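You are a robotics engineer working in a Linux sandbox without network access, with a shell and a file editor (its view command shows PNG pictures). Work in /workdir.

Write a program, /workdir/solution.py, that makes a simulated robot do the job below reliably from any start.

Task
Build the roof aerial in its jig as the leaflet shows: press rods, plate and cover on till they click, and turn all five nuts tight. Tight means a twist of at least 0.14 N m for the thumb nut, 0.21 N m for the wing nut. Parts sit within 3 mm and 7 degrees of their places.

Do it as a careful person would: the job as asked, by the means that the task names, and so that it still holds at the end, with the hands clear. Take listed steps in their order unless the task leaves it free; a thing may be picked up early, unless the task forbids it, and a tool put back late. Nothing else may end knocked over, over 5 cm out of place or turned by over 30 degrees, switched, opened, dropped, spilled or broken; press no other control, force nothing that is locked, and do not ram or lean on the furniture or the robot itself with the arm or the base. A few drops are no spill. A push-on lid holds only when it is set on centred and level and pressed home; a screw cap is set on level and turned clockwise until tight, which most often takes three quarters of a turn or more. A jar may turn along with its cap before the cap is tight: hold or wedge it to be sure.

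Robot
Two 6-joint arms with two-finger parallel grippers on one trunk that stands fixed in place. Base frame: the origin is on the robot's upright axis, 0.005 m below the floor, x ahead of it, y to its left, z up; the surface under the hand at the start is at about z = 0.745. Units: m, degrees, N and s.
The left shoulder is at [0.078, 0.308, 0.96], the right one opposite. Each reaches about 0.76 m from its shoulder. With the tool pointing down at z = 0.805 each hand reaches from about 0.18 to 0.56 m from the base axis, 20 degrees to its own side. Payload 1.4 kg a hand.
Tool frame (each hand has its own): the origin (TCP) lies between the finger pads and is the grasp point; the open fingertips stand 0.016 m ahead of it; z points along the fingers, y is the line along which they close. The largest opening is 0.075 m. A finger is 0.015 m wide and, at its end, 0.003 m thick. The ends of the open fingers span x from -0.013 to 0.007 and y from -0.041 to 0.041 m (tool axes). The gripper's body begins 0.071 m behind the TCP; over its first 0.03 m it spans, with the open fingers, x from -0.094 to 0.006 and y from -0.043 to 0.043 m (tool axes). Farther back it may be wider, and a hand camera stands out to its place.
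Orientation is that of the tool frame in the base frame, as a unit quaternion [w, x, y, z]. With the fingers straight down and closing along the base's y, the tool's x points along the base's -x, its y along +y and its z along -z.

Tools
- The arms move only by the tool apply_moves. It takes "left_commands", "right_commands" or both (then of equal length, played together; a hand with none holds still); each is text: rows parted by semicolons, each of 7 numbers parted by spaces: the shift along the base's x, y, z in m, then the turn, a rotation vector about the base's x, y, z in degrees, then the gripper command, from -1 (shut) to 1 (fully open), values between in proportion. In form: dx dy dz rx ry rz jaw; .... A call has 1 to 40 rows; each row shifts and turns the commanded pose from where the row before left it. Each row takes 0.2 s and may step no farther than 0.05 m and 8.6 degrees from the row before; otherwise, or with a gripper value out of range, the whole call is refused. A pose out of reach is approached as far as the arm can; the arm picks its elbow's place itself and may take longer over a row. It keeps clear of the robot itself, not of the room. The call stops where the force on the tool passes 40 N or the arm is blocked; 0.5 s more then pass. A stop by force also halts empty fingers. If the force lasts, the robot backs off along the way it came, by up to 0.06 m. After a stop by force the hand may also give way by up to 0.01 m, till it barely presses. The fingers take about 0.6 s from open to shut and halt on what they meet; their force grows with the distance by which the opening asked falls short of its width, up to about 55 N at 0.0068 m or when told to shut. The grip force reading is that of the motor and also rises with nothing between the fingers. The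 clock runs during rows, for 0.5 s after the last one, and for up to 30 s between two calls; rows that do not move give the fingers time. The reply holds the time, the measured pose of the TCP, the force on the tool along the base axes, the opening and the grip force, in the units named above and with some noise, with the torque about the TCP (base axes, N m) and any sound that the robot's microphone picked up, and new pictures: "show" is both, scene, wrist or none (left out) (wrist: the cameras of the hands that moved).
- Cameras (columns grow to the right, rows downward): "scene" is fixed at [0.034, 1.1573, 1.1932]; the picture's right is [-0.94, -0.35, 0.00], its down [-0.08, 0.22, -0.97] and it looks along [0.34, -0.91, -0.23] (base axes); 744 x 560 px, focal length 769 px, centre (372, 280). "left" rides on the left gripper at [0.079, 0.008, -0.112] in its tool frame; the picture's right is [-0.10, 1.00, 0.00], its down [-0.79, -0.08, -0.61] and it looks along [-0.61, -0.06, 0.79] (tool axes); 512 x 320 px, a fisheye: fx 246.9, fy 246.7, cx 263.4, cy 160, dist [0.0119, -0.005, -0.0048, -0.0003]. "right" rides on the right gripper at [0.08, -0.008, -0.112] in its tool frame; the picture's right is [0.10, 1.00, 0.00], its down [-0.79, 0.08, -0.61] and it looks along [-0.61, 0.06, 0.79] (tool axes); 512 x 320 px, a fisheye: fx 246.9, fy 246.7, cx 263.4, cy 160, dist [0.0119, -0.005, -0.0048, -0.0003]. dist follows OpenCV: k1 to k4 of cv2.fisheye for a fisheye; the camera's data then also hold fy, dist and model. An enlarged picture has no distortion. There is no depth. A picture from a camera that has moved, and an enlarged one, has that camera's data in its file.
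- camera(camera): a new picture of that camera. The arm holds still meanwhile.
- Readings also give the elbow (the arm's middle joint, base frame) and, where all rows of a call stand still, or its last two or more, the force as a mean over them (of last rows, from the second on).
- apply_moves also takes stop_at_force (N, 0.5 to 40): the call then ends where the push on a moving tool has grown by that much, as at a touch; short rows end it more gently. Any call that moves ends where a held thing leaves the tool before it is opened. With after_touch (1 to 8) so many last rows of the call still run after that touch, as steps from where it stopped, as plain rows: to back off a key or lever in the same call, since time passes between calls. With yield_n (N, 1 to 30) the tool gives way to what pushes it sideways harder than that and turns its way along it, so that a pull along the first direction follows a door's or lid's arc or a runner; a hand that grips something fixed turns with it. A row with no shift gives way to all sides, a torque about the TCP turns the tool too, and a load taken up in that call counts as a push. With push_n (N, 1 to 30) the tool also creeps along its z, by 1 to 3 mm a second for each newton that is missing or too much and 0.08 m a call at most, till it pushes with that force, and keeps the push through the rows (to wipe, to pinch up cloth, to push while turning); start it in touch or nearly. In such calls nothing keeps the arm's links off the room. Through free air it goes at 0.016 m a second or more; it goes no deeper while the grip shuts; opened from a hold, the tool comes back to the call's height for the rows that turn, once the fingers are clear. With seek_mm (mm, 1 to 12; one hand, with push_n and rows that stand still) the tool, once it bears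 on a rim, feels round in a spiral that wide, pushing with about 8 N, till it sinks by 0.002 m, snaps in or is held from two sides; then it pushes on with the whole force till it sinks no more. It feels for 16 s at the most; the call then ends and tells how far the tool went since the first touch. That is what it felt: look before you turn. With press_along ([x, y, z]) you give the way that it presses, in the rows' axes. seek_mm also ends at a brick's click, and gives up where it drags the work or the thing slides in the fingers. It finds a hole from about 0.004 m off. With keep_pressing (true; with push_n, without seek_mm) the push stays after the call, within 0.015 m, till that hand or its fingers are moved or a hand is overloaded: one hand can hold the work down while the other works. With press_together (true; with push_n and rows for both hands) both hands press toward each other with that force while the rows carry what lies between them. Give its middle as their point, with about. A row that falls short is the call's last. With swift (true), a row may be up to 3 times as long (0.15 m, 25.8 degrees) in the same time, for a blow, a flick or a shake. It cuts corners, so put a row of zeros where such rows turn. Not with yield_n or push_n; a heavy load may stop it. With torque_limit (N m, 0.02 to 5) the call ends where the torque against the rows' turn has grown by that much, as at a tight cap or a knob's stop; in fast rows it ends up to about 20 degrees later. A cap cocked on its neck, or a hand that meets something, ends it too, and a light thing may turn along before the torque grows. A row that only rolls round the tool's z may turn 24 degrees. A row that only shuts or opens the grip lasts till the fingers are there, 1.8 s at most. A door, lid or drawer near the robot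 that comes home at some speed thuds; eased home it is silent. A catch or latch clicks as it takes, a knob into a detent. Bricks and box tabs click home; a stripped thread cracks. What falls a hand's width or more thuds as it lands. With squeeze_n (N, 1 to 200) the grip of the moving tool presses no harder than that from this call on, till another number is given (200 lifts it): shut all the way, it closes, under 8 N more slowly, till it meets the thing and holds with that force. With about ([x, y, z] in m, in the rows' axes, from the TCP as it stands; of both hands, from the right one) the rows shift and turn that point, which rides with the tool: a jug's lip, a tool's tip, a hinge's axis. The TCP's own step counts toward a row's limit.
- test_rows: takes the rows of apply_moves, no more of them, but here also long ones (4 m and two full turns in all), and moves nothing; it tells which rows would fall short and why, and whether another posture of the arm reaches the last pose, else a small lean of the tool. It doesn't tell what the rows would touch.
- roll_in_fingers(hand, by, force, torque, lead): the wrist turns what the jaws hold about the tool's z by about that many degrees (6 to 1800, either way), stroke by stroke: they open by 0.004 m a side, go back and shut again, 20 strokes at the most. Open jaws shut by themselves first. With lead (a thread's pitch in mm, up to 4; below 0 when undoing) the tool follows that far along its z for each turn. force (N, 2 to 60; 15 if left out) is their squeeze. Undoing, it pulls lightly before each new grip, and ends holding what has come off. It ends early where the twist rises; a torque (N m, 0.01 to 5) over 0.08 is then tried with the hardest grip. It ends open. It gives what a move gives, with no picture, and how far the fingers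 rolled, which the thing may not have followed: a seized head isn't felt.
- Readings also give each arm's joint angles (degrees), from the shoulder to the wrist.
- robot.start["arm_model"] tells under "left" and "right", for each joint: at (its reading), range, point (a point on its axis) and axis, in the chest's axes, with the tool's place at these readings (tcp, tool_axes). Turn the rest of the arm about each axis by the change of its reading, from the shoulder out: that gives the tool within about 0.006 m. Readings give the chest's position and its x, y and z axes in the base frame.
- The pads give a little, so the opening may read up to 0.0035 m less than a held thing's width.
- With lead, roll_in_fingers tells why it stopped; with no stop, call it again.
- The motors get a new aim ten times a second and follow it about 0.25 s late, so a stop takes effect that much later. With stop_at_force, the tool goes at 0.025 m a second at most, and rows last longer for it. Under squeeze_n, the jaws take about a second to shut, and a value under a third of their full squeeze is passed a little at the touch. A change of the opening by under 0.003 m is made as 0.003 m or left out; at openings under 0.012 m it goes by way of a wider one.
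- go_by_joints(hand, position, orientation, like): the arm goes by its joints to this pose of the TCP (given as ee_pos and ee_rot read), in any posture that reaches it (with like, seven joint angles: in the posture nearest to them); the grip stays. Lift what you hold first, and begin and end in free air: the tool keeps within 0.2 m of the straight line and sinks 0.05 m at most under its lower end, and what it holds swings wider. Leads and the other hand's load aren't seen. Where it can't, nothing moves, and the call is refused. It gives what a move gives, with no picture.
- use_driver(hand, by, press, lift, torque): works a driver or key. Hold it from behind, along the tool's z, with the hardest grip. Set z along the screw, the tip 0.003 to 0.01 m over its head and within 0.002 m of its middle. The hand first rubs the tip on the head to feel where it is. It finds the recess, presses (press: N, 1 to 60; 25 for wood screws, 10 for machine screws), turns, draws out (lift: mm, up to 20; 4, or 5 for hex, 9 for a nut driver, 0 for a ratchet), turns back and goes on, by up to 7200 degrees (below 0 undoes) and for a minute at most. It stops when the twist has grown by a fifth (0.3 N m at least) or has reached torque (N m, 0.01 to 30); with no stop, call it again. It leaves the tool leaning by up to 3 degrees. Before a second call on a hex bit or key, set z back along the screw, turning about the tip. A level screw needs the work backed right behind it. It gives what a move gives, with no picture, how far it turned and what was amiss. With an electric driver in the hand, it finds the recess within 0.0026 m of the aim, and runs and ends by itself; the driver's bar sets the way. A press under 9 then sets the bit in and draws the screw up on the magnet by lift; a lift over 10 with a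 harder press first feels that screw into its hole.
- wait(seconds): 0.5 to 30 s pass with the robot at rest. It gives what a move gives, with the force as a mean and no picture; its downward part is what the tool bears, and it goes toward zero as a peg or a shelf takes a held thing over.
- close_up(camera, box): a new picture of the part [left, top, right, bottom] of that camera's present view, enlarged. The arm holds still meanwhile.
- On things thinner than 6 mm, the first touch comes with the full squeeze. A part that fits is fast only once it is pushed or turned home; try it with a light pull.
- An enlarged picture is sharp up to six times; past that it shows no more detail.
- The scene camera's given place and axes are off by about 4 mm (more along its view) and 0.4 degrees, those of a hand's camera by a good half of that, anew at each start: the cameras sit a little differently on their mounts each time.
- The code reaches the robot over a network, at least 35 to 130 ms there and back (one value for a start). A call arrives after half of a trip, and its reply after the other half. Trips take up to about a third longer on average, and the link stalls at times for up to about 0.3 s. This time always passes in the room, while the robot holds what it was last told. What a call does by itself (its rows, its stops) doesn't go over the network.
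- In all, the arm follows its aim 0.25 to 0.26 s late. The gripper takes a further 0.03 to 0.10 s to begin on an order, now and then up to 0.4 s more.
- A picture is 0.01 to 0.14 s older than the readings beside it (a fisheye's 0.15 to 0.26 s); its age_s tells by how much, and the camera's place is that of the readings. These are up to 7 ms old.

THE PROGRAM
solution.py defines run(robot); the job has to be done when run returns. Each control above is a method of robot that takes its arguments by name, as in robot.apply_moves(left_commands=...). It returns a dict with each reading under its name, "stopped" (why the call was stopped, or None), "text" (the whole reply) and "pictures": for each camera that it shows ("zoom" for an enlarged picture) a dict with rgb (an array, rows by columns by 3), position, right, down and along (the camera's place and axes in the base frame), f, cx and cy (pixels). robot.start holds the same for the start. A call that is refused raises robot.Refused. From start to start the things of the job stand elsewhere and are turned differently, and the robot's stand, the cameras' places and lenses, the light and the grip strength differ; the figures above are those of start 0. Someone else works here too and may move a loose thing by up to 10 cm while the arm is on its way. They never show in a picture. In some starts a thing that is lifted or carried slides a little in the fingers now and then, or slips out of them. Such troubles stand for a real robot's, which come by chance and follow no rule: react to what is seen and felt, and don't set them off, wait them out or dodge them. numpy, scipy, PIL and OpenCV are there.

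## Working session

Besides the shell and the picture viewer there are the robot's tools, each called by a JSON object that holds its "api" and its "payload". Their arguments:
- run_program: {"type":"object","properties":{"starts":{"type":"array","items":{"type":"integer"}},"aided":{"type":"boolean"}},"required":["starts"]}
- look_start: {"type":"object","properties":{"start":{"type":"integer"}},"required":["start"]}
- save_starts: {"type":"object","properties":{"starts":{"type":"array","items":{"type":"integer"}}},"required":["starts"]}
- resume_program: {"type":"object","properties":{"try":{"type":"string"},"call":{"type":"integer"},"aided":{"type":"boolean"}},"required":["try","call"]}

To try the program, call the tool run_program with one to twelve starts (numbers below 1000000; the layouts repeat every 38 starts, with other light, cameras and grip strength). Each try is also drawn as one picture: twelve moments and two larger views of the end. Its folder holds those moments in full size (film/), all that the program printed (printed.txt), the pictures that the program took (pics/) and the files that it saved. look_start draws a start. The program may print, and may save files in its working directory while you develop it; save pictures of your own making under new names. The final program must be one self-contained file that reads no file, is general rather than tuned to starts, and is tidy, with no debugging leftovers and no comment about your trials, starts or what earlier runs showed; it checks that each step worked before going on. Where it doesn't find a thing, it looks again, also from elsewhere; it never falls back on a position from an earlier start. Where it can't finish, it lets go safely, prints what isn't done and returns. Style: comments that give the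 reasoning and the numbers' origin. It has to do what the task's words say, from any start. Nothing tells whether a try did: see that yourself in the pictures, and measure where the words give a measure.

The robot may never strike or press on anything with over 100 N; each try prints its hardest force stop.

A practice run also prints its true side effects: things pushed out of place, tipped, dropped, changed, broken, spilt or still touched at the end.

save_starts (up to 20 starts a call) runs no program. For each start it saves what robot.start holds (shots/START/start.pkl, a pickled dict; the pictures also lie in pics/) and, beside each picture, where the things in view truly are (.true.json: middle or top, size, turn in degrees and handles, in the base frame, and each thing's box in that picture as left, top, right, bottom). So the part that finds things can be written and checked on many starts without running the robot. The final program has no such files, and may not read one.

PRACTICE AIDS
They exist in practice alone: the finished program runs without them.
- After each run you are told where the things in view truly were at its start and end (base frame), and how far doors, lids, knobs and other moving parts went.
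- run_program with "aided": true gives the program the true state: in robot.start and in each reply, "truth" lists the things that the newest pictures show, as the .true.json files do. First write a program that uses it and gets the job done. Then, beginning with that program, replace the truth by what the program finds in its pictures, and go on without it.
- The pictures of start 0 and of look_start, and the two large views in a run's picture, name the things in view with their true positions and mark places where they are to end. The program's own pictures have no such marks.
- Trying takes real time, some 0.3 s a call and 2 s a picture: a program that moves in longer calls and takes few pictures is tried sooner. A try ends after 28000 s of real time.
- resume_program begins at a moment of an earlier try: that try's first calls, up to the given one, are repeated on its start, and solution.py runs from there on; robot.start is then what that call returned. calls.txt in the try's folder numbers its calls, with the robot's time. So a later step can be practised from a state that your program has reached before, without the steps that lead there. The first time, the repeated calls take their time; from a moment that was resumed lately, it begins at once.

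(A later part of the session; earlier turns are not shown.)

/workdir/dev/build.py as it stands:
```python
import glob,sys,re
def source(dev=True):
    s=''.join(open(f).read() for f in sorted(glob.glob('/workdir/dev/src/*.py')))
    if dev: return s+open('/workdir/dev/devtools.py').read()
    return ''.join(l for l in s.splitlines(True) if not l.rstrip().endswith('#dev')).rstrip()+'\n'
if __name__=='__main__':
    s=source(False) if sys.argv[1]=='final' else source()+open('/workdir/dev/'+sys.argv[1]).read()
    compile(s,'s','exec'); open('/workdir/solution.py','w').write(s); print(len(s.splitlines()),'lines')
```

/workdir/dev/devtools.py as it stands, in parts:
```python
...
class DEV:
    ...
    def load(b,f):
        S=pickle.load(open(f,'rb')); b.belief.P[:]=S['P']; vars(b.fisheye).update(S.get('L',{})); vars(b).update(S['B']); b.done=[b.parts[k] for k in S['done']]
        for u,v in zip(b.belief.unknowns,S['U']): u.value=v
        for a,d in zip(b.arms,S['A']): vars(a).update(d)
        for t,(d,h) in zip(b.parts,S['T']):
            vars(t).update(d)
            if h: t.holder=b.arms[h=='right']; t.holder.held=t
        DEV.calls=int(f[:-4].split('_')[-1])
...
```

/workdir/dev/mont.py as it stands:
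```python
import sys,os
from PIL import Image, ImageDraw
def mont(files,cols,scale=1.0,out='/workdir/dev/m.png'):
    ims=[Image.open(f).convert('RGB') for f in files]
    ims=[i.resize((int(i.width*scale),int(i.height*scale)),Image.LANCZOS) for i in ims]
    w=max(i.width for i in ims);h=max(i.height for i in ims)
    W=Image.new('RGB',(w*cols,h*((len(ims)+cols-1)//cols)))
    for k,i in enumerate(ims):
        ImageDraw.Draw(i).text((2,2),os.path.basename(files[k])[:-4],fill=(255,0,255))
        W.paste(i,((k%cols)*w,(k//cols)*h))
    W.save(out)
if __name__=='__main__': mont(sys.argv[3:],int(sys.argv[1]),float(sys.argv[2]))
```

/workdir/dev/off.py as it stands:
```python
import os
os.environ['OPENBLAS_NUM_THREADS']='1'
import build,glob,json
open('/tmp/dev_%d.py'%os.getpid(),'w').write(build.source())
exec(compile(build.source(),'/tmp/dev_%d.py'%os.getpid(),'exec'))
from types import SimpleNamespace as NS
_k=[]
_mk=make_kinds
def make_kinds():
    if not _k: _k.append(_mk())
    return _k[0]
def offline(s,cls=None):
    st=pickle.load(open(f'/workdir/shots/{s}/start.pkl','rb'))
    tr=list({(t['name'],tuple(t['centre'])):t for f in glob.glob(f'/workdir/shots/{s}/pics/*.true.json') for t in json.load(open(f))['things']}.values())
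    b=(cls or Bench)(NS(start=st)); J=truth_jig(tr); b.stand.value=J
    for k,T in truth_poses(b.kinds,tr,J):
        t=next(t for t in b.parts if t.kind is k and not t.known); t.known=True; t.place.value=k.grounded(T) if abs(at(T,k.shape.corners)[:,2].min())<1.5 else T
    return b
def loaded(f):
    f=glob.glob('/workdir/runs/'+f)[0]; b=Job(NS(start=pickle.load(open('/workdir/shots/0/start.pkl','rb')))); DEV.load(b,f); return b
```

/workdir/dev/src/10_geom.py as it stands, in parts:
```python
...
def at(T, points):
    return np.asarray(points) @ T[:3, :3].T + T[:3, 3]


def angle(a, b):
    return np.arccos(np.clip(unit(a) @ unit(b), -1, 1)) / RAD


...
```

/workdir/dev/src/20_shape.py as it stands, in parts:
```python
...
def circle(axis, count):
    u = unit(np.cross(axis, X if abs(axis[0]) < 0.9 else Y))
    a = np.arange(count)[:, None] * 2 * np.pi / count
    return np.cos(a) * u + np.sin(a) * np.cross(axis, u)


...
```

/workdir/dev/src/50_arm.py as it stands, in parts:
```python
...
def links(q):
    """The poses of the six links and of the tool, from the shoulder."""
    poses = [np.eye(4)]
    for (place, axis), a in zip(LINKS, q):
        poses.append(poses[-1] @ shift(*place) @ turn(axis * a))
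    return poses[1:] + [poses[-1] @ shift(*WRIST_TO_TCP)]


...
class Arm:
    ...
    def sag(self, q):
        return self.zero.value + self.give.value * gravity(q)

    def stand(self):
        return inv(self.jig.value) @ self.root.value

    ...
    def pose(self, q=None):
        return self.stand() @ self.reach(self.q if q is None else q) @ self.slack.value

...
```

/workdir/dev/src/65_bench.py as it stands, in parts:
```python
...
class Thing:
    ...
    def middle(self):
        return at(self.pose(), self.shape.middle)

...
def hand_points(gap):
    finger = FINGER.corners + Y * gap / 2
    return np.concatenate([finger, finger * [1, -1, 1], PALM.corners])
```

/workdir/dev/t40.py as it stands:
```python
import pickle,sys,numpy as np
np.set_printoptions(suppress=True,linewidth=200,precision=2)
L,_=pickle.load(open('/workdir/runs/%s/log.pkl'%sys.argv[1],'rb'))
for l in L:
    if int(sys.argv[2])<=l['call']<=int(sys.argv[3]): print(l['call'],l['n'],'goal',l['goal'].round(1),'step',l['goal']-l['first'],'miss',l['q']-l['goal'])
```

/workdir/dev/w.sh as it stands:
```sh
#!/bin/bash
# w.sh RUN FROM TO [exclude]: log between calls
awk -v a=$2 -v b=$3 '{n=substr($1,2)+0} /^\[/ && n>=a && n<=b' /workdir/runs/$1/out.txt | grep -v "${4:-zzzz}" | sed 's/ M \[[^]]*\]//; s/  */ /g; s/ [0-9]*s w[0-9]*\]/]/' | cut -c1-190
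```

```bash
cd /workdir/dev; python t40.py 041_start0 539 556; python t40.py 041_start0 497 500; cat src/67_path.py; grep -l "leant" ../runs/*/out.txt; python - <<'E'
from off import *
b=loaded('041_start0/state_k4*')
a=b.arms[0]
L,_=pickle.load(open('/workdir/runs/041_start0/log.pkl','rb'))
for l in L:
    if l['call'] in (542,547):
        q=l['q']; print(q)
        for T in links(q+a.sag(q)): print((a.root.value@T)[:3,3], (a.stand()@T)[:3,3])
        T=a.pose(q); print(T[:3,:3].round(2)); h=at(T,hand_points(7)); print(h[h[:,2].argmin()])
E
ls ../runs/041_start0/pics | awk -F_ '$1>=0' | sed -n '1,3p'; ls ../runs/041_start0/film
```

```text
540 7 goal [ -1.4  60.8  51.3  69.1 -10.8   6.8] step [-0.63 -4.84  0.02  4.54 -0.06  0.78] miss [ 0.24  0.19 -0.44  0.15  0.06 -0.35]
542 18 goal [-21.9  60.4  84.3  76.4  61.   45.2] step [-20.78  -0.63  33.4    7.28  71.75  38.71] miss [-0.06 -2.43 -0.39  2.78 -0.47 -0.19]
544 6 goal [-21.9  63.4  83.5  74.5  60.9  45.1] step [ 0.06  5.37 -0.37 -4.84  0.35  0.05] miss [-0.06 -4.41 -1.39  6.42 -0.21  0.41]
545 6 goal [-21.9  64.3  83.2  73.8  60.9  45.2] step [ 0.05  5.36  1.09 -7.06  0.2  -0.4 ] miss [-0.14 -5.06 -1.32  6.63 -0.2   0.24]
546 6 goal [-21.9  64.3  83.2  73.8  60.9  45.2] step [ 0.14  5.06  1.32 -6.63  0.2  -0.24] miss [-0.14 -5.18 -1.06  6.12 -0.13  0.05]
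547 6 goal [-21.9  64.3  83.2  73.8  60.9  45.2] step [ 0.14  5.18  1.06 -6.12  0.13 -0.05] miss [-0.14 -5.04 -1.34  6.42 -0.13  0.06]
549 10 goal [-26.6  64.3  76.7  86.1  57.7  51.8] step [-4.43  5.29 -5.    4.65 -3.05  6.6 ] miss [ 3.43 -2.89 -0.16  3.32  0.1   0.28]
551 12 goal [  8.9  48.8  74.9  61.  -10.   -8. ] step [ 32.02 -12.67  -1.68 -28.38 -67.81 -60.07] miss [ 0.13 -0.22  0.36  0.08  0.14 -0.34]
553 4 goal [  9.   51.1  76.4  57.2 -10.1  -7.4] step [-0.16  2.56  0.99 -3.66 -0.02  0.86] miss [ 0.16  0.29 -0.04 -0.03  0.02 -0.25]
554 4 goal [  8.6  52.4  77.4  54.9 -10.1  -7.1] step [-0.47  0.95  1.12 -2.36 -0.04  0.57] miss [ 0.09  0.19 -0.16  0.41  0.04 -0.24]
555 2 goal [  8.6  52.4  77.4  54.9 -10.1  -7.1] step [-0.1  -0.19  0.17 -0.42 -0.04  0.24] miss [ 0.03  0.26 -0.34  0.26  0.04  0.32]
497 7 goal [-2.5 40.5 88.2 38.5 10.7  3.8] step [ 0.09 -4.16 -2.76  6.97  0.02 -0.18] miss [-0.01  0.14  0.05 -0.34 -0.02  0.22]

WIDE_BERTH = 22  # mm of room for a swing at full speed, in which the soft arm cuts corners
SWEEP = np.array([8, 8, 5, 4, 3, 2])  # about how many mm a degree of each joint moves the hand


class Pathfinder:
    """Finds joint angles by way of which an arm gets to others without touching anything."""

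    def __init__(self, bench, arm, end):
        self.bench, self.arm, self.start, self.end = bench, arm, arm.goal, end
        self.cloud = bench.cloud()[::2]

    def room(self, q, margin):
        """How far the arm, its hand and what that holds keep from everything."""
        arm, T = self.arm, self.arm.pose(q)
        gap = arm.gap if arm.held else (max if margin == WIDE_BERTH else min)(arm.gap, arm.opening)
        room = min(self.bench.clearance(T, gap, self.cloud), 2 * self.bench.elbow_room(arm, T, q) + 12)
        if arm.held:
            P, shape = T @ arm.held.place.value, arm.held.shape
            near = self.cloud[norm(self.cloud - at(P, shape.middle), axis=1) < shape.radius + margin]
            room = min(at(P, shape.corners)[:, 2].min(), shape.distance(at(inv(P), near)).min(initial=room))
        return room

    def leg_test(self, margin):
        """A function that tells whether a leg keeps a margin; near the way's ends, less will do."""
        def palm(q):
            return at(self.arm.pose(q), PALM.corners[::4])

        ends = [(palm(q), min(self.room(q, margin), 2) - 3) for q in (self.start, self.end)]

        def need(q):
            here = palm(q)
            return min(margin, *(least + norm(here - end, axis=1).mean() * margin / 65 for end, least in ends))

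        def is_clear(a, b):
            steps = np.linspace(b, a, int(abs(b - a) @ SWEEP / (margin + 5)) + 2, endpoint=False)
            return all(self.room(q, margin) >= need(q) for k in (0, 2, 1, 3) for q in steps[k::4])

        return is_clear

    def angles(self, T):
        return self.arm.angles(T).clip(LOWEST + [3, 3, 17, 3, 3, 3], HIGHEST - 3)

    def raised(self, q, height):
        T = self.arm.pose(q)
        inward = (self.arm.stand() - T)[:3, 3] * [1, 1, 0]
        lift = Z + unit(inward) * np.clip((norm(inward) - 330) / 500, -0.3, 0.5)
        return self.angles(shift(*lift * (height - T[2, 3])) @ T) if height > T[2, 3] + 5 else q

    def overhead(self, is_clear):
        """Yields the straight way and those up, over and down, as far as they are clear."""
        start, end = self.start, self.end
        ways = [[end]]
        for height in (100, 130, 160, 200, 250, 300):
            a, b = self.raised(start, height), self.raised(end, height)
            ways += [[self.raised((start + end) / 2, height), end], [a, b, end],
                     [a, self.raised((a + b) / 2, height + 20), b, end]]
        for way in ways:
            way = [q for q, last in zip(way, [start, *way]) if q is not last]
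            if all(map(is_clear, [start, *way], way)):
                yield way

    def winding(self, is_clear):
        """Yields the ways that come of growing trees of random legs from both ends till they meet."""
        random = np.random.default_rng(0)
        trees = [[self.start]], [[self.end]]
        for k in range(1500):
            own, other = trees[k % 2], trees[1 - k % 2]
            branch = own[random.integers(len(own), size=2).max()]
            T = self.arm.pose(branch[-1] + (HOME - branch[-1]) * random.uniform(0, 0.15, 6))
            q = self.angles(shift(*random.normal(Z * 20, 25)) @ T @ turn(random.normal(0, 8, 3)))
            if is_clear(branch[-1], q):
                own.append(branch + [q])
                meeting = min(other[-8:], key=lambda stops: abs(stops[-1] - q) @ SWEEP * random.uniform(1, 2))
                if is_clear(q, meeting[-1]):
                    stops = (own[-1] + meeting[::-1])[::-1 if k % 2 else 1]
                    kept = [0]
                    while kept[-1] < len(stops) - 1:
                        kept.append(next((n for n in range(len(stops) - 1, kept[-1] + 1, -1)
                                          if is_clear(stops[kept[-1]], stops[n])), kept[-1] + 1))
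                    yield [stops[n] for n in kept[1:]]

    def way(self):
        """The stops on a clear way, and the margin that it keeps."""
        for margin, ways in ((WIDE_BERTH, self.overhead), (10, self.overhead), (10, self.winding),
                             (4, self.overhead), (3, self.winding)):
            for way in ways(self.leg_test(margin)):
                return way, margin
        raise GiveUp("no clear way for the arm")

../runs/041_start0/out.txt
[-22.   58.   83.9  79.2  60.6  45. ]
[ 57.8 301.9 958.2] [-456.3  412.6  201. ]
[ 76.4 294.6 958.6] [-437.3  406.3  201.4]
[ 283.3  211.1 1099.9] [-226.2  335.1  342.9]
[468.7 139.  944.9] [-36.6 274.  188.1]
[426.3 156.4 886.8] [-79.9 288.9 130. ]
[426.3 156.4 886.8] [-79.9 288.9 130. ]
[388.3 311.9 823.7] [-126.8  441.8   66.8]
[[-1.  -0.  -0. ]
 [-0.   0.4  0.9]
 [ 0.   0.9 -0.4]]
[-39.3 360.7  52.8]
[-22.   59.3  81.9  80.3  60.8  45.2]
[ 57.8 301.9 958.2] [-456.3  412.6  201. ]
[ 76.4 294.5 958.6] [-437.4  406.3  201.4]
[ 286.1  209.7 1094.7] [-223.2  333.9  337.8]
[473.2 136.6 942.2] [-32.  271.8 185.4]
[430.5 154.2 884.4] [-75.6 286.9 127.6]
[430.5 154.2 884.4] [-75.6 286.9 127.6]
[392.8 310.  821.9] [-122.3  440.2   65.1]
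[[-1.  -0.  -0. ]
 [-0.   0.4  0.9]
 [ 0.   0.9 -0.4]]
[-34.9 359.   50.7]
000_left.json
000_left.png
000_right.json
00_0s.png
01_40s.png
02_87s.png
03_128s.png
04_182s.png
05_300s.png
06_416s.png
07_641s.png
08_751s.png
09_879s.png
10_1082s.png
11_1234s.png
```

```bash
cd /workdir/dev; ./w.sh 041_start7 618 900 "swing\|jig sc\|rod sc\|plate sc\|dipole sc\|balun sc" | head -70; echo; ./w.sh 041_start7 520 535; ./w.sh 041_start13 335 356 swing; ./w.sh 041_start13 940 1030 | grep "plan\|MISHAP"
```

```text
[619] fit 289 l jig sc 0.75 len 88 d [-0.3 0.6 -0. ] [-0. 0. 0.1] sur 1.57
[619] fit 290 l plate sc 0.82 len 317 d [-0. 0.2 -0.4] [-0.2 0.1 0.1] sur 1.27
[619] fit 291 l balun sc 0.74 len 162 d [-0.5 -0.5 -0.1] [-0.1 -0.3 0.5] sur 3.54
[619] fit 292 l thumb nut sc 0.76 len 139 d [ 0.1 -0.1 0.3] [ 0. 0. -0.5] sur 0.6
[619] nut [ -0. -0.3 4.8 0.1 0.1 -105.8]
[619] settle 0 [-1.3 1.5 0.3]
[620] settle 0 [-0.8 1.2 -0.3]
[620] down [-0.8 1.2 -0.3] [-0.8, 0.8, -0.3]
[622] twist 240.0 239.3 [-0.2 -0.3 -1. ] [1.7, -0.3, 2.8] Mz 0.03 20.5
[624] DONE thumb nut [0.3 4.2 0.1]
[624] STEP 12 cover
[624] plan cover 1.03 left final [115.9 322.5 -0. ] -> [ 0. -4.1 53. ] up 0 0 w 50.0 tip [ 0. 0. 12.] lean 0 0
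[626] fit 293 l cover sc 0.17 len 366 d [ 0.4 -0.9 0. ] [-0. -0. 1.6] sur None
[626] blob 294 [116. 322.] 0 None [('cover', 0.69, 180, 98, 0)]
[626] MISHAP it lies otherwise than it seemed
[626] plan cover 1.03 left final [ 91.4 304.2 0.1] -> [ 0. -4.1 53. ] up 0 0 w 50.0 tip [ 0. 0. 12.] lean 0 0
[628] fit 295 l cover sc 0.83 len 334 d [ 0.4 -0.7 0.4] [ 0.4 -0.4 -0.1] sur 2.62
[629] settle 0 [-0.4 -0.1 1.3]
[630] settle 0 [-0.3 -0.2 0.1]
[631] gap 49.5 50.0 54.7
[631] lift (array([0., 8., 3.]), array([ 0., 8., 41.])) -1.45
[633] fit 296 l cover held sc 0.82 len 266 d [-0.2 0.1 0.1] [ 0.3 -0.1 -0.1] sur 0.3
[635] fit 297 l jig sc 0.35 len 59 d [-1.4 0.1 -0.5] [ 0. 0. -0.] sur None
[635] fit 298 l plate sc 0.83 len 192 d [-0.4 -6.1 -0.5] [-0.1 -0.3 -0.8] sur 11.21
[635] fit 299 l balun sc 0.71 len 112 d [-2.8 -0.8 0.9] [-0.2 -0.2 -0.1] sur 4.67
[635] fit 300 l cover held sc 0.79 len 254 d [ 2.4 0.1 -0.9] [ 0.2 -10.8 -0.5] sur 27.57
[637] fit 301 l jig sc 0.64 len 62 d [-1.2 -0.4 -0.3] [ 0. 0. -0.1] sur 3.09
[637] fit 302 l plate sc 0.82 len 171 d [-0. -2.1 -0.5] [ 0.1 -0.3 -0.3] sur 5.61
[637] fit 303 l balun sc 0.76 len 117 d [-1.4 -1. 0.2] [-0.2 -0.1 -0. ] sur 4.68
[637] fit 304 l cover held sc 0.81 len 256 d [-0. 0. 0.2] [-0. 0.1 0. ] sur 0.4
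[637] seen [31.6 31.9 29.8 5.3 -7.1 -1.4] F [3.3, 7.9, 9.0] gap 49.3
[642] settle 4 [31.1 31.1 21.6]
[643] sink 0 [30.7 30.4 28.5 5. -7. -1.6] F [5.6, 8.5, 14.3] gap 49.3
[646] fit 305 l jig sc 0.73 len 67 d [ 1.1 -0.4 0.5] [-0. -0. 0.1] sur 2.98
[646] fit 306 l plate sc 0.84 len 189 d [-0.2 -0.5 -0.8] [0.1 0.1 0.4] sur 2.28
[646] fit 307 l balun sc 0.76 len 103 d [ 0.1 -0.9 0.2] [-0.2 0. 0.1] sur 3.64
[646] fit 308 l cover held sc 0.79 len 260 d [0. 0. 0.] [ 0.1 -0. 0. ] sur 0.31
[646] seen [32.5 31.9 28.9 4.9 -7.5 -1.9] F [6.1, 7.4, 10.1] gap 49.3
[651] settle 4 [31.2 31.4 20.7]
[652] sink 0 [30.9 31.4 27.6 5.2 -7.1 -1.6] F [4.7, 8.8, 14.7] gap 49.3
[655] fit 309 l jig sc 0.69 len 67 d [-0.9 0.2 -0.3] [ 0. 0. -0.] sur 2.47
[655] fit 310 l plate sc 0.83 len 195 d [-0.5 -1.7 -0.4] [0. 0.2 0.2] sur 5.47
[655] fit 311 l balun sc 0.77 len 110 d [-0.2 -0.6 0.2] [-0.2 0. 0.1] sur 2.57
[655] fit 312 l cover held sc 0.8 len 260 d [-0. -0. 0.1] [ 0. 0. -0.] sur 0.34
[655] seen [31.6 32.8 28.8 5.1 -7.4 -1.6] F [3.9, 9.7, 10.7] gap 49.3
[660] settle 4 [30.8 32.5 20.5]
[661] sink 0 [30.6 32.4 27.9 5.4 -7. -1.6] F [4.7, 8.1, 15.1] gap 49.3
[664] fit 313 l jig sc 0.7 len 66 d [-0.3 0.2 -0.2] [ 0. 0. -0.] sur 1.07
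[664] fit 314 l plate sc 0.83 len 193 d [-0.4 -1.6 -0.1] [0. 0.2 0.1] sur 5.18
[664] fit 315 l balun sc 0.76 len 110 d [-0.2 -0.3 0.3] [-0.2 -0.1 -0.7] sur 2.21
[664] fit 316 l cover held sc 0.8 len 259 d [ 0. -0. 0.1] [-0.3 -0.1 -0. ] sur 0.58
[664] seen [30.3 33.4 28.7 5.4 -6.9 -1.7] F [2.4, 8.1, 9.4] gap 49.3
[669] settle 4 [27.9 32.9 20. ]
[670] sink 0 [28.3 32.8 27.1 5.5 -6.3 -2. ] F [7.1, 7.4, 16.6] gap 49.3
[673] fit 317 l jig sc 0.7 len 63 d [0.6 0.2 0.1] [-0. -0. 0.] sur 1.56
[673] fit 318 l plate sc 0.83 len 203 d [ 0. -1.7 -0.2] [0. 0.1 0.2] sur 5.14
[673] fit 319 l balun sc 0.75 len 100 d [-0.1 -0.3 0.2] [-0.2 -0.2 -0.6] sur 2.09
[673] fit 320 l cover held sc 0.79 len 260 d [-0. 0. 0.3] [ 0.3 -0. -0.1] sur 0.95
[673] seen [23.6 34. 27.5 5.3 -5.6 -1.8] F [2.7, 7.3, 8.7] gap 49.3
[678] settle 4 [21.8 32.8 19. ]
[679] sink 0 [20.4 33.2 26.1 5.5 -4.9 -1.5] F [4.0, 7.4, 14.2] gap 49.3
[682] fit 321 l jig sc 0.7 len 63 d [-0.4 0. -0.2] [ 0. 0. -0.] sur 0.99
[682] fit 322 l plate sc 0.82 len 235 d [-0.1 -1.6 -0.1] [ 0. -0.2 0.2] sur 5.15
[682] fit 323 l balun sc 0.75 len 95 d [-0.3 -0.4 0.2] [-0.1 -0.1 -0.5] sur 2.15
[682] fit 324 l cover held sc 0.77 len 260 d [-0. 0. 0.3] [ 0.3 -0. -0.1] sur 0.88
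[682] seen [20. 34.2 27.2 5.8 -4.4 -1.5] F [3.1, 7.6, 9.3] gap 49.3
[687] settle 4 [17.9 34.4 18.9]
[688] sink 0 [17.8 33.3 26. 5.9 -4.2 -1.4] F [3.6, 7.4, 14.6] gap 49.3
[691] fit 325 l jig sc 0.7 len 63 d [-0.2 0.4 -0.3] [0. 0. 0.] sur 1.3
[691] fit 326 l plate sc 0.82 len 265 d [-0. -1.3 -0.1] [ 0. -0.1 0.1] sur 4.04

[521] fit 223 r jig sc 0.76 len 174 d [-1.3 -0.4 -0.2] [-0.1 -0. 0. ] sur 2.69
[521] fit 224 r plate sc 0.75 len 359 d [-0.7 0.6 0.2] [-0.2 -0.3 0. ] sur 2.43
[521] fit 225 r dipole sc 0.75 len 320 d [-0.1 0.3 -0.4] [ 0.4 -0. -0. ] sur 0.48
[521] end [-0.3 -0.5 -0.4 0.5 0. -0.2]
[521] DONE dipole [0.6 0.3 0.5]
[521] STEP 9 balun
[521] plan balun 1.07 left final [134.8 240.5 9.6] -> [ 0. -4.1 56. ] up 0 0 w 16.0 tip [0. 0. 4.5] lean 0 0
[521] swing right 1 22
[523] swing left 1 22
[525] fit 226 l balun sc 0.78 len 289 d [ 1.1 -0.5 -0. ] [-0.2 -0. -0.5] sur 1.87
[526] settle 0 [-0.4 -0.7 0.7]
[527] settle 0 [-0.9 -0.6 -0.7]
[528] gap 22.7 16.0 55.0
[530] MISHAP the fingers missed it
[530] plan balun 1.07 left final [135.3 240.3 9.5] -> [ 0. -4.1 56. ] up 0 0 w 16.0 tip [0. 0. 4.5] lean 0 0
[530] swing left 1 22
[532] fit 227 l balun sc 0.79 len 289 d [-0.8 -0.1 0.7] [-0.2 0.1 0.1] sur 1.13
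[533] settle 0 [-2.2 -0.1 0.5]
[534] settle 0 [-0.8 -0.3 0.1]
[535] gap 14.0 16.0 54.7
[535] lift (array([0., 0., 3.]), array([ 0., 0., 41.])) -0.57
[335] fit 150 r cover held sc 0.81 len 265 d [ 0. -0.1 -0. ] [0.3 0.1 0. ] sur 1.04
[337] settle 0 [ 0.1 -0.6 0.3]
[337] down [ 0.1 -0.6 0.3 -0.1 0.1 -0. ] F [0.5, -1.2, -0.5] gap 49.2
[340] fit 151 r cover sc 0.82 len 366 d [-0.5 -0. 0. ] [ 0. -0.1 -0.1] sur 0.22
[340] plan cover 1.04 right final [-135.5 92. 0. ] -> [ 0. -4.1 53. ] up 0 0 w 50.0 tip [ 0. 0. 12.] lean 0 0
[340] plan wing nut NONE [ 55.3 -32.9 6.8 -1.3 124.8 -127.9]
[340] plan wing nut 3.98 right via [ 55.3 -32.9 6.8] -> [ 65. -248. 2.8] up 89 25 w 32.6 tip [ 0. 1.5 12.7] lean 39 25
[342] fit 152 r wing nut sc 0.72 len 173 d [ 4. -1.6 -0.2] [ 0.5 -0.2 -1.2] sur 4.15
[343] settle 0 [-1. -0.9 0.6]
[344] settle 0 [-0.5 -0.4 -0.2]
[345] gap 0.0 32.6 36.4
[347] MISHAP the fingers missed it
[347] plan wing nut NONE [ 56.5 -33.4 6.6 -0.5 125.6 -127.9]
[347] plan wing nut 4.03 right via [ 56.5 -33.4 6.6] -> [ 65. -248. 2.8] up 89 25 w 32.6 tip [ 0. 1.5 12.7] lean 39 25
[349] fit 153 r wing nut sc 0.09 len 173 d [-0.7 -1.7 -0.1] [-0. -0. 2.3] sur None
[349] blob 154 [ 57. -43.] 0 None [('wing nut', 0.0, 164, 0, 0)]
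[349] blob 155 [ 57. -43.] 0 None [('wing nut', 0.0, 143, 0, 0)]
[349] MISHAP it has moved
[351] fit 156 r jig sc 0.81 len 477 d [-0.5 0. 0.7] [ 0. 0.1 -0.4] sur 2.69
[353] blob 157 [ 38. -105.] 11 None [('wing nut', 0.72, 115, 94, 0), ('thumb nut', 0.39, 97), ('washer', 0.36, 105)]
[353] plan long rod 1.36 left final [-84. 377.8 -0. ] -> [ 0. 89.6 36. ] up 1 0 w 16.0 tip [-0. 0. 14.5] lean 1 0
[353] plan long rod 7.51 left via [199.1 343.2 8. ] -> [ 65. 319. 8.] up 90 90 w 27.6 tip [-3.3 0. 7.2] lean 20 20
[950] plan wing nut 5.33 left via [-26.8 378.4 10.3] -> [-25. 372.5 6.7] up 118 88 w 9.3 tip [0. 2.7 4.7] lean 28 2
[965] plan wing nut 5.33 left via [-24.9 376.8 10.3] -> [-25. 372.5 6.7] up 118 88 w 9.3 tip [0. 2.7 4.7] lean 28 2
[982] plan wing nut 5.33 left via [-23.9 376.4 10.3] -> [-25. 372.5 6.7] up 118 88 w 9.3 tip [0. 2.7 4.7] lean 28 2
[998] plan wing nut 3.68 left via [-24. 372.7 6.7] -> [-135. 52. 2.8] up 88 25 w 32.6 tip [ 0. -3.5 12. ] lean 28 35
[1016] MISHAP it doesn't come to lie handily
[1016] plan wing nut 1.02 right final [-134.5 53.9 0. ] -> [ 0. -262.1 71. ] up 0 0 w 32.6 tip [ 0. 0. 10.] lean 0 0
```

```bash
cd /workdir/dev; python t40.py 041_start7 631 640; grep '!!' ../runs/041_start7/out.txt | tail -5; ls ../runs/041_start7/film | tail -4; python mont.py 3 0.8 ../runs/041_start7/f0633_296* ../runs/041_start7/f0635_298* ../runs/041_start7/f0637_304* ../runs/041_start7/film/09* ../runs/041_start7/film/10* ../runs/041_start7/film/11*
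```

```text
632 7 goal [13.6 34.2 94.9 48.2  0.5 -6. ] step [ 1.17 -4.33 -3.38  7.56  0.01 -1.26] miss [-0.44  1.44  1.26 -2.63 -0.01  0.31]
634 19 goal [-35.   32.9  86.5  57.8  -0.6  40.9] step [-48.11  -2.74  -9.71  12.2   -1.16  46.56] miss [ 2.12 -0.24 -0.83  1.21  5.97 -2.08]
636 6 goal [-33.1  42.5  77.7  64.9  -7.8  37.8] step [ -0.19   9.96  -7.98   5.99 -13.19  -0.97] miss [ 1.75 -2.61 -1.55  2.15  9.04 -2.23]
638 6 goal [-33.4  42.7  77.9  64.5  -7.8  38. ] step [-2.05  2.88  1.64 -2.43 -9.07  2.34] miss [ 2.05 -2.75 -1.8   2.55  9.07 -2.37]
639 6 goal [-33.3  42.7  78.   64.5  -7.8  38. ] step [-2.02  2.75  1.81 -2.54 -9.07  2.35] miss [ 2.02 -2.75 -1.77  2.52  9.07 -2.35]
640 6 goal [-33.3  42.7  78.   64.5  -7.8  38. ] step [-1.99  2.75  1.78 -2.52 -9.06  2.33] miss [ 1.99 -2.75 -1.77  2.52  9.06 -2.34]
[289 334s w516]   !! apply_moves ['heard: snap']
[339 393s w595]   !! apply_moves ['heard: snap']
[375 435s w662]   !! apply_moves ['heard: snap']
[445 526s w785]   !! apply_moves ['heard: snap']
[477 563s w849]   !! apply_moves ['heard: snap']
08_606s.png
09_712s.png
10_833s.png
11_926s.png
```

View /workdir/dev/m.png

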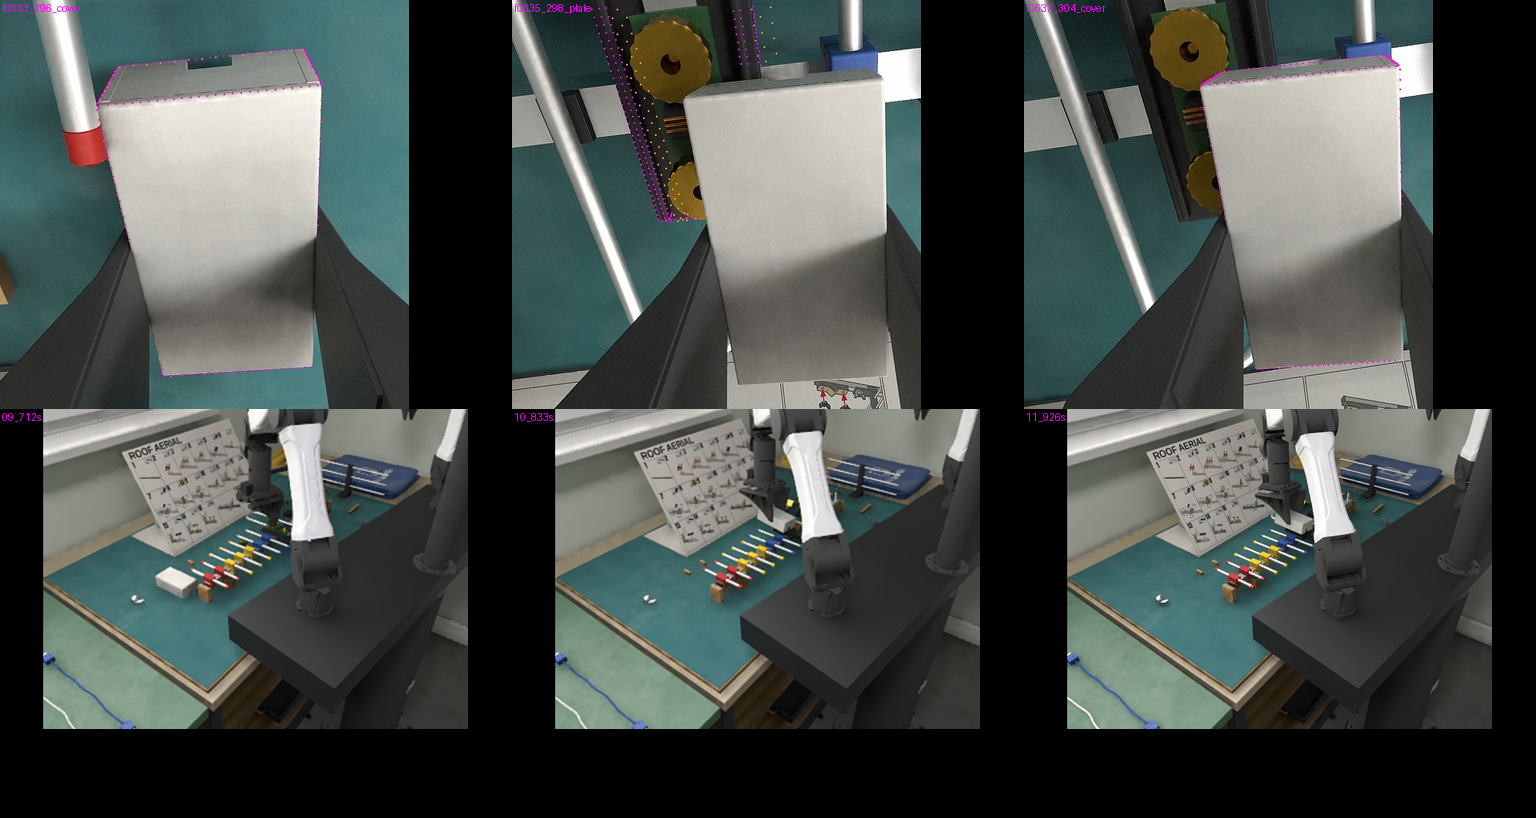

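```bash
cd /workdir/dev; cat > t41.py <<'E'
from off import *
for s in list(range(20))+list(range(38,58)):
    try: b=offline(s)
    except Exception as e: print(s,'ERR',e); continue
    print(s,b.stand.value[:2,3].round(),[(t.kind.name,t.middle()[:2].round().astype(int).tolist(),round(angle(t.pose()[:3,2],Z))) for t in b.parts if t.known and -25<t.middle()[0]<50 and abs(t.middle()[1])<300], 'unk',[t.kind.name for t in b.parts if not t.known])
E
python t41.py; cat > t42.py <<'E'
import pickle,glob,numpy as np
np.set_printoptions(suppress=True,linewidth=200,precision=2)
R=[]
for f in glob.glob('/workdir/runs/0[34][19]_*/log.pkl'):
    L,_=pickle.load(open(f,'rb'))
    for a,b in zip(L,L[1:]):
        if a['side']==b['side'] and b['call']==a['call']+1 and not a['touch'] and not b['touch'] and abs(a['goal']-b['goal']).max()<0.1:
            R.append((np.sign(a['goal']-a['first']),a['q']-a['goal'],b['q']-b['goal'],b['goal']))
R=np.array(R); print(len(R))
NE=[0.04,0.04,0.04,0.1,0.12,0.2]
for j in range(6):
    d,m0,m1=R[:,0,j],R[:,1,j],R[:,2,j]
    for name,sel in(('short',d*m0<-NE[j]),('over',d*m0>NE[j])):
        sel=sel&(abs(m0)<1.5)
        A=np.c_[m0[sel],np.sign(m0[sel])]; c=np.linalg.lstsq(A,m1[sel],rcond=None)[0]; c1=m0[sel]@m1[sel]/(m0[sel]@m0[sel])
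        print(j,name,sel.sum(),'rms before %.2f after %.2f'%(m0[sel].std(),m1[sel].std()),c,'slope %.2f'%c1)
E
python t42.py
```

```text
0 [ 486. -135.] [('thumb nut', [20, -31], 0)] unk ['cover', 'wing nut', 'wing nut', 'wing nut']
1 [468. -62.] [] unk ['cover', 'wing nut', 'wing nut', 'wing nut']
2 [472. -44.] [] unk ['thumb nut', 'wing nut', 'wing nut', 'wing nut']
3 [386.  65.] [] unk ['cover', 'wing nut', 'wing nut', 'wing nut']
4 [ 364. -112.] [('thumb nut', [23, -35], 0)] unk ['cover', 'wing nut', 'wing nut', 'wing nut']
5 [ 385. -105.] [] unk ['cover', 'wing nut', 'wing nut', 'wing nut']
6 [529. -79.] [] unk ['cover', 'wing nut', 'wing nut', 'wing nut']
7 [359.  68.] [('thumb nut', [37, 59], 0)] unk ['cover', 'wing nut', 'wing nut', 'wing nut']
8 [ 521. -102.] [('thumb nut', [-21, 18], 0)] unk ['cover', 'wing nut', 'wing nut', 'wing nut']
9 [444.  21.] [] unk ['cover', 'wing nut', 'wing nut', 'wing nut']
10 [414. -84.] [] unk ['cover', 'wing nut', 'wing nut', 'wing nut']
11 [398.  -4.] [] unk ['thumb nut', 'wing nut', 'wing nut', 'wing nut']
12 [433.  84.] [] unk ['thumb nut', 'wing nut', 'wing nut', 'wing nut']
13 [406. -83.] [('thumb nut', [24, 42], 0)] unk ['cover', 'wing nut', 'wing nut', 'wing nut']
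14 [378.  81.] [('thumb nut', [30, 19], 0)] unk ['cover', 'wing nut', 'wing nut', 'wing nut']
15 [509.  24.] [] unk ['thumb nut', 'wing nut', 'wing nut', 'wing nut']
16 [406. -32.] [] unk ['cover', 'wing nut', 'wing nut', 'wing nut']
17 [389. -95.] [] unk ['cover', 'wing nut', 'wing nut', 'wing nut']
18 [521.  14.] [] unk ['cover', 'wing nut', 'wing nut', 'wing nut']
19 [476.   6.] [] unk ['cover', 'wing nut', 'wing nut', 'wing nut']
38 [ 486. -135.] [] unk ['thumb nut', 'wing nut', 'wing nut', 'wing nut']
39 [468. -62.] [] unk ['cover', 'wing nut', 'wing nut', 'wing nut']
40 [472. -44.] [] unk ['thumb nut', 'wing nut', 'wing nut', 'wing nut']
41 [386.  65.] [] unk ['cover', 'wing nut', 'wing nut', 'wing nut']
42 [ 464. -119.] [] unk ['thumb nut', 'wing nut', 'wing nut', 'wing nut']
43 [ 385. -105.] [] unk ['cover', 'wing nut', 'wing nut', 'wing nut']
44 [ 301. -220.] [] unk ['washer', 'wing nut', 'wing nut', 'wing nut']
45 [476. -69.] [] unk ['thumb nut', 'wing nut', 'wing nut', 'wing nut']
46 [ 521. -102.] [('thumb nut', [-21, 18], 0)] unk ['cover', 'wing nut', 'wing nut', 'wing nut']
47 [444.  21.] [] unk ['cover', 'wing nut', 'wing nut', 'wing nut']
48 [414. -84.] [] unk ['cover', 'wing nut', 'wing nut', 'wing nut']
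49 [450.  43.] [] unk ['thumb nut', 'wing nut', 'wing nut', 'wing nut']
50 [433.  84.] [('thumb nut', [24, -1], 0)] unk ['cover', 'wing nut', 'wing nut', 'wing nut']
51 [406. -83.] [('thumb nut', [24, 42], 0)] unk ['cover', 'wing nut', 'wing nut', 'wing nut']
52 [378.  81.] [('thumb nut', [31, 19], 0)] unk ['cover', 'wing nut', 'wing nut', 'wing nut']
53 [509.  24.] [('thumb nut', [42, 84], 0)] unk ['cover', 'wing nut', 'wing nut', 'wing nut']
54 [351.  12.] [] unk ['cover', 'wing nut', 'wing nut', 'wing nut']
55 [389. -95.] [] unk ['cover', 'wing nut', 'wing nut', 'wing nut']
56 [521.  14.] [] unk ['cover', 'wing nut', 'wing nut', 'wing nut']
57 [476.   6.] [] unk ['cover', 'wing nut', 'wing nut', 'wing nut']
856
0 short 558 rms before 0.24 after 0.23 [ 0.98 -0.02] slope 0.92
0 over 25 rms before 0.19 after 0.17 [0.86 0.01] slope 0.90
1 short 570 rms before 0.27 after 0.23 [ 0.83 -0.03] slope 0.75
1 over 111 rms before 0.14 after 0.15 [ 0.98 -0.03] slope 0.84
2 short 507 rms before 0.37 after 0.36 [ 0.94 -0.1 ] slope 0.74
2 over 233 rms before 0.30 after 0.25 [ 0.4  -0.03] slope 0.32
3 short 386 rms before 0.35 after 0.29 [ 0.7  -0.09] slope 0.51
3 over 148 rms before 0.28 after 0.25 [ 0.59 -0.08] slope 0.34
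4 short 206 rms before 0.25 after 0.20 [ 0.89 -0.06] slope 0.68
4 over 10 rms before 0.14 after 0.10 [ 2.08 -0.22] slope 0.49
5 short 103 rms before 0.41 after 0.37 [ 1.21 -0.22] slope 0.79
5 over 4 rms before 0.27 after 0.17 [ 2.23 -0.57] slope 0.33
```

```bash
cd /workdir/dev; cat > t42.py <<'E'
import pickle,glob,sys,numpy as np,cv2
np.set_printoptions(suppress=True,linewidth=200,precision=2)
R=[]
for f in sum([glob.glob('/workdir/runs/%s*/log.pkl'%r) for r in sys.argv[1:]],[]):
    L,_=pickle.load(open(f,'rb'))
    for a,b in zip(L,L[1:]):
        if a['side']==b['side'] and b['call']==a['call']+1 and not a['touch'] and not b['touch'] and abs(a['goal']-b['goal']).max()<0.1 and abs(a['q']-a['goal']).max()<1.2:
            R.append((np.sign(a['goal']-a['first']),a['q']-a['goal'],b['q']-b['goal'],a['goal']-a['first']))
R=np.array(R); print(len(R))
NE=[0.04,0.04,0.04,0.1,0.12,0.2]
im=np.full((800,1200,3),255,np.uint8)
for j in range(6):
    d,m0,m1=R[:,0,j],R[:,1,j],R[:,2,j]
    o=np.array([j%3*400+200,j//3*400+200]); cv2.line(im,o-[190,0],o+[190,0],(0,0,0));cv2.line(im,o-[0,190],o+[0,190],(0,0,0))
    for dd,x,y,s in zip(d,m0,m1,R[:,3,j]): cv2.circle(im,(o+np.array([x*dd,-y*dd])*250).astype(int),1,(255,0,0) if abs(s)>0.6 else (0,0,255) if abs(s)>NE[j] else (0,160,0),-1)
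    for name,sel in(('short',d*m0<-NE[j]),('over',d*m0>NE[j]),('near',abs(m0)<=NE[j])):
        A=np.c_[m0[sel],np.sign(m0[sel])]; c=np.linalg.lstsq(A,m1[sel],rcond=None)[0]; c1=m0[sel]@m1[sel]/(m0[sel]@m0[sel])
        print(j,name,sel.sum(),'rms before %.2f after %.2f'%(np.sqrt((m0[sel]**2).mean()),np.sqrt((m1[sel]**2).mean())),c,'slope %.2f'%c1)
cv2.imwrite('m.png',im)
E
python t42.py 039 041
```

```text
808
0 short 540 rms before 0.13 after 0.11 [ 0.85 -0.01] slope 0.78
0 over 24 rms before 0.12 after 0.12 [1. 0.] slope 1.01
0 near 244 rms before 0.02 after 0.03 [ 1.07 -0.  ] slope 1.01
1 short 561 rms before 0.25 after 0.21 [ 0.74 -0.01] slope 0.71
1 over 110 rms before 0.18 after 0.18 [ 0.98 -0.03] slope 0.84
1 near 137 rms before 0.02 after 0.06 [ 0.74 -0.  ] slope 0.69
2 short 470 rms before 0.29 after 0.27 [ 0.65 -0.05] slope 0.52
2 over 233 rms before 0.30 after 0.25 [ 0.4  -0.03] slope 0.32
2 near 105 rms before 0.03 after 0.13 [0.61 0.03] slope 1.51
3 short 379 rms before 0.34 after 0.27 [ 0.68 -0.08] slope 0.47
3 over 148 rms before 0.29 after 0.26 [ 0.59 -0.08] slope 0.34
3 near 281 rms before 0.06 after 0.18 [0.44 0.03] slope 0.90
4 short 196 rms before 0.25 after 0.20 [ 0.96 -0.08] slope 0.68
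4 over 10 rms before 0.14 after 0.10 [ 2.08 -0.22] slope 0.49
4 near 602 rms before 0.06 after 0.07 [ 0.99 -0.  ] slope 0.99
5 short 99 rms before 0.40 after 0.35 [ 1.28 -0.25] slope 0.74
5 over 3 rms before 0.29 after 0.19 [ 2.5  -0.63] slope 0.32
5 near 706 rms before 0.11 after 0.11 [0.93 0.01] slope 0.98
```

View /workdir/dev/m.png

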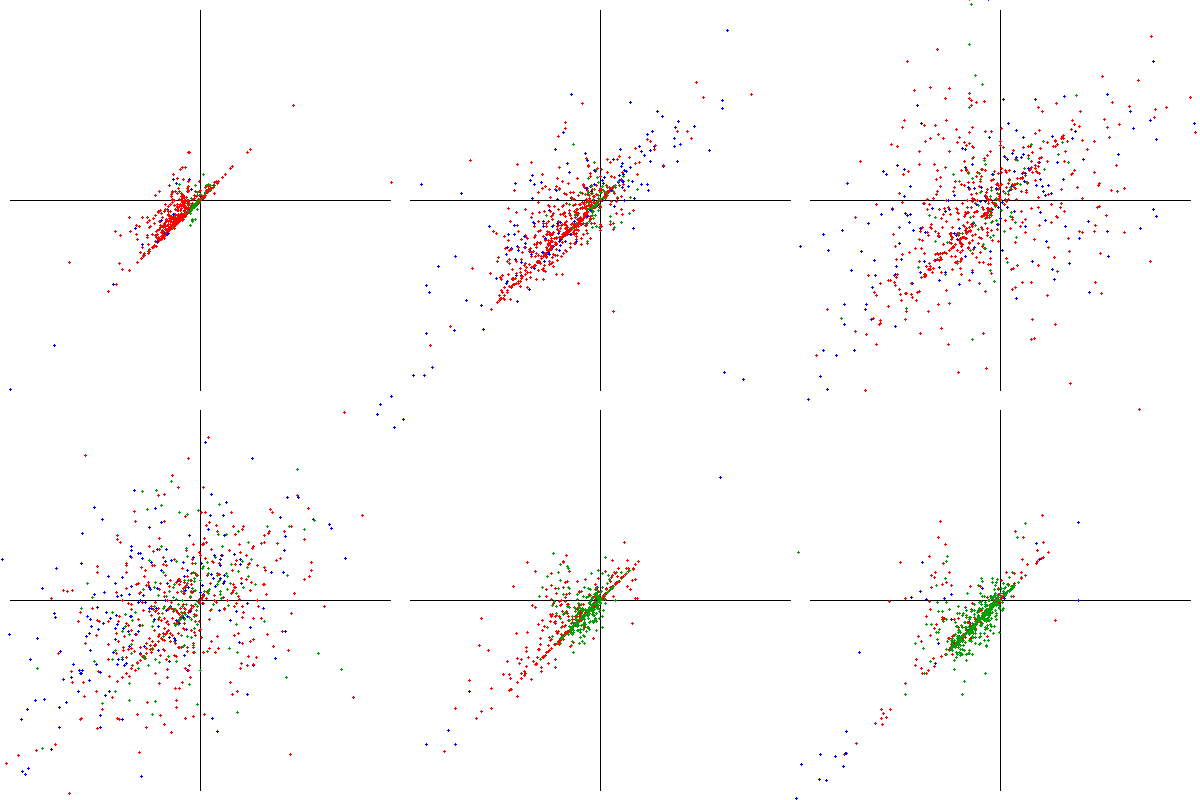

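```bash
cd /workdir/dev; cat > t43.py <<'E'
from off import *
np.set_printoptions(suppress=True,linewidth=200,precision=2)
for f in sorted(sum([glob.glob('/workdir/runs/%s*/log.pkl'%r) for r in sys.argv[1:]],[])):
    L,_=pickle.load(open(f,'rb'))
    for side in('left','right'):
        M=[l for l in L if l['side']==side and not l['touch'] and not l['swift'] and abs(l['q']-l['goal']).max()<1.2]
        st=np.array([l['goal']-l['first'] for l in M]); sh=np.array([l['goal']-l['q'] for l in M])*np.sign(st)
        out=[]
        for lo,hi in((0.5,2),(2,99)):
            sel=(abs(st)>lo)&(abs(st)<hi)
            out.append(np.array([sh[sel[:,j],j].mean() for j in range(6)]))
        sel=abs(st)>0.5
        print(f[14:25],side[0],len(M),*out,'sd',np.array([sh[sel[:,j],j].std() for j in range(6)]))
E
python t43.py 039 041 2>/dev/null
```

```text
039_start1/ l 171 [0.36 0.34 0.13 0.22 0.42 0.63] [-0.91  0.31  0.17  0.21   nan   nan] sd [0.54 0.28 0.44 0.35 0.38 0.4 ]
039_start1/ r 263 [0.2  0.19 0.14 0.21 0.34 0.18] [0.14 0.19 0.15 0.26  nan 0.08] sd [0.07 0.28 0.32 0.28 0.13 0.14]
039_start14 l 193 [0.34 0.12 0.12 0.43 0.25 0.3 ] [0.3  0.2  0.15 0.2  0.1  0.15] sd [0.26 0.26 0.33 0.28 0.08 0.34]
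039_start14 r 253 [0.04 0.17 0.22 0.3  0.35 0.03] [0.24 0.21 0.12 0.22  nan 0.17] sd [0.19 0.3  0.39 0.3  0.19 0.17]
041_start0/ l 117 [ 0.07 -0.08  0.07  0.05  0.13  0.22] [0.1  0.03 0.12 0.19  nan 0.1 ] sd [0.08 0.23 0.31 0.3  0.15 0.13]
041_start0/ r 208 [0.15 0.06 0.14 0.09 0.11 0.16] [0.12 0.05 0.17 0.2   nan 0.14] sd [0.07 0.25 0.34 0.26 0.1  0.12]
041_start13 l 192 [0.03 0.05 0.02 0.1  0.27 0.06] [0.12 0.01 0.08 0.21  nan 0.22] sd [0.13 0.23 0.3  0.24 0.15 0.22]
041_start13 r 182 [ 0.13 -0.01 -0.03  0.01  0.28  0.09] [ 0.12  0.08  0.14  0.21   nan -0.08] sd [0.12 0.26 0.37 0.26 0.12 0.2 ]
041_start15 l 197 [ 0.15  0.    0.06 -0.05  0.21  0.12] [ 0.18 -0.    0.15  0.2    nan  0.26] sd [0.09 0.23 0.37 0.3  0.16 0.19]
041_start15 r 127 [0.07 0.01 0.02 0.06 0.2  0.2 ] [0.1  0.09 0.12 0.2   nan 0.14] sd [0.08 0.2  0.26 0.28 0.12 0.17]
041_start7/ l 170 [ 0.1  -0.04 -0.02  0.23  0.09  0.19] [0.08 0.04 0.1  0.27 0.17 0.15] sd [0.07 0.19 0.22 0.18 0.1  0.12]
041_start7/ r 16 [  nan -0.13 -0.07 -0.01  0.04 -0.06] [0.16 0.11 0.25 0.27  nan 0.43] sd [0.   0.21 0.33 0.23 0.07 0.26]
```

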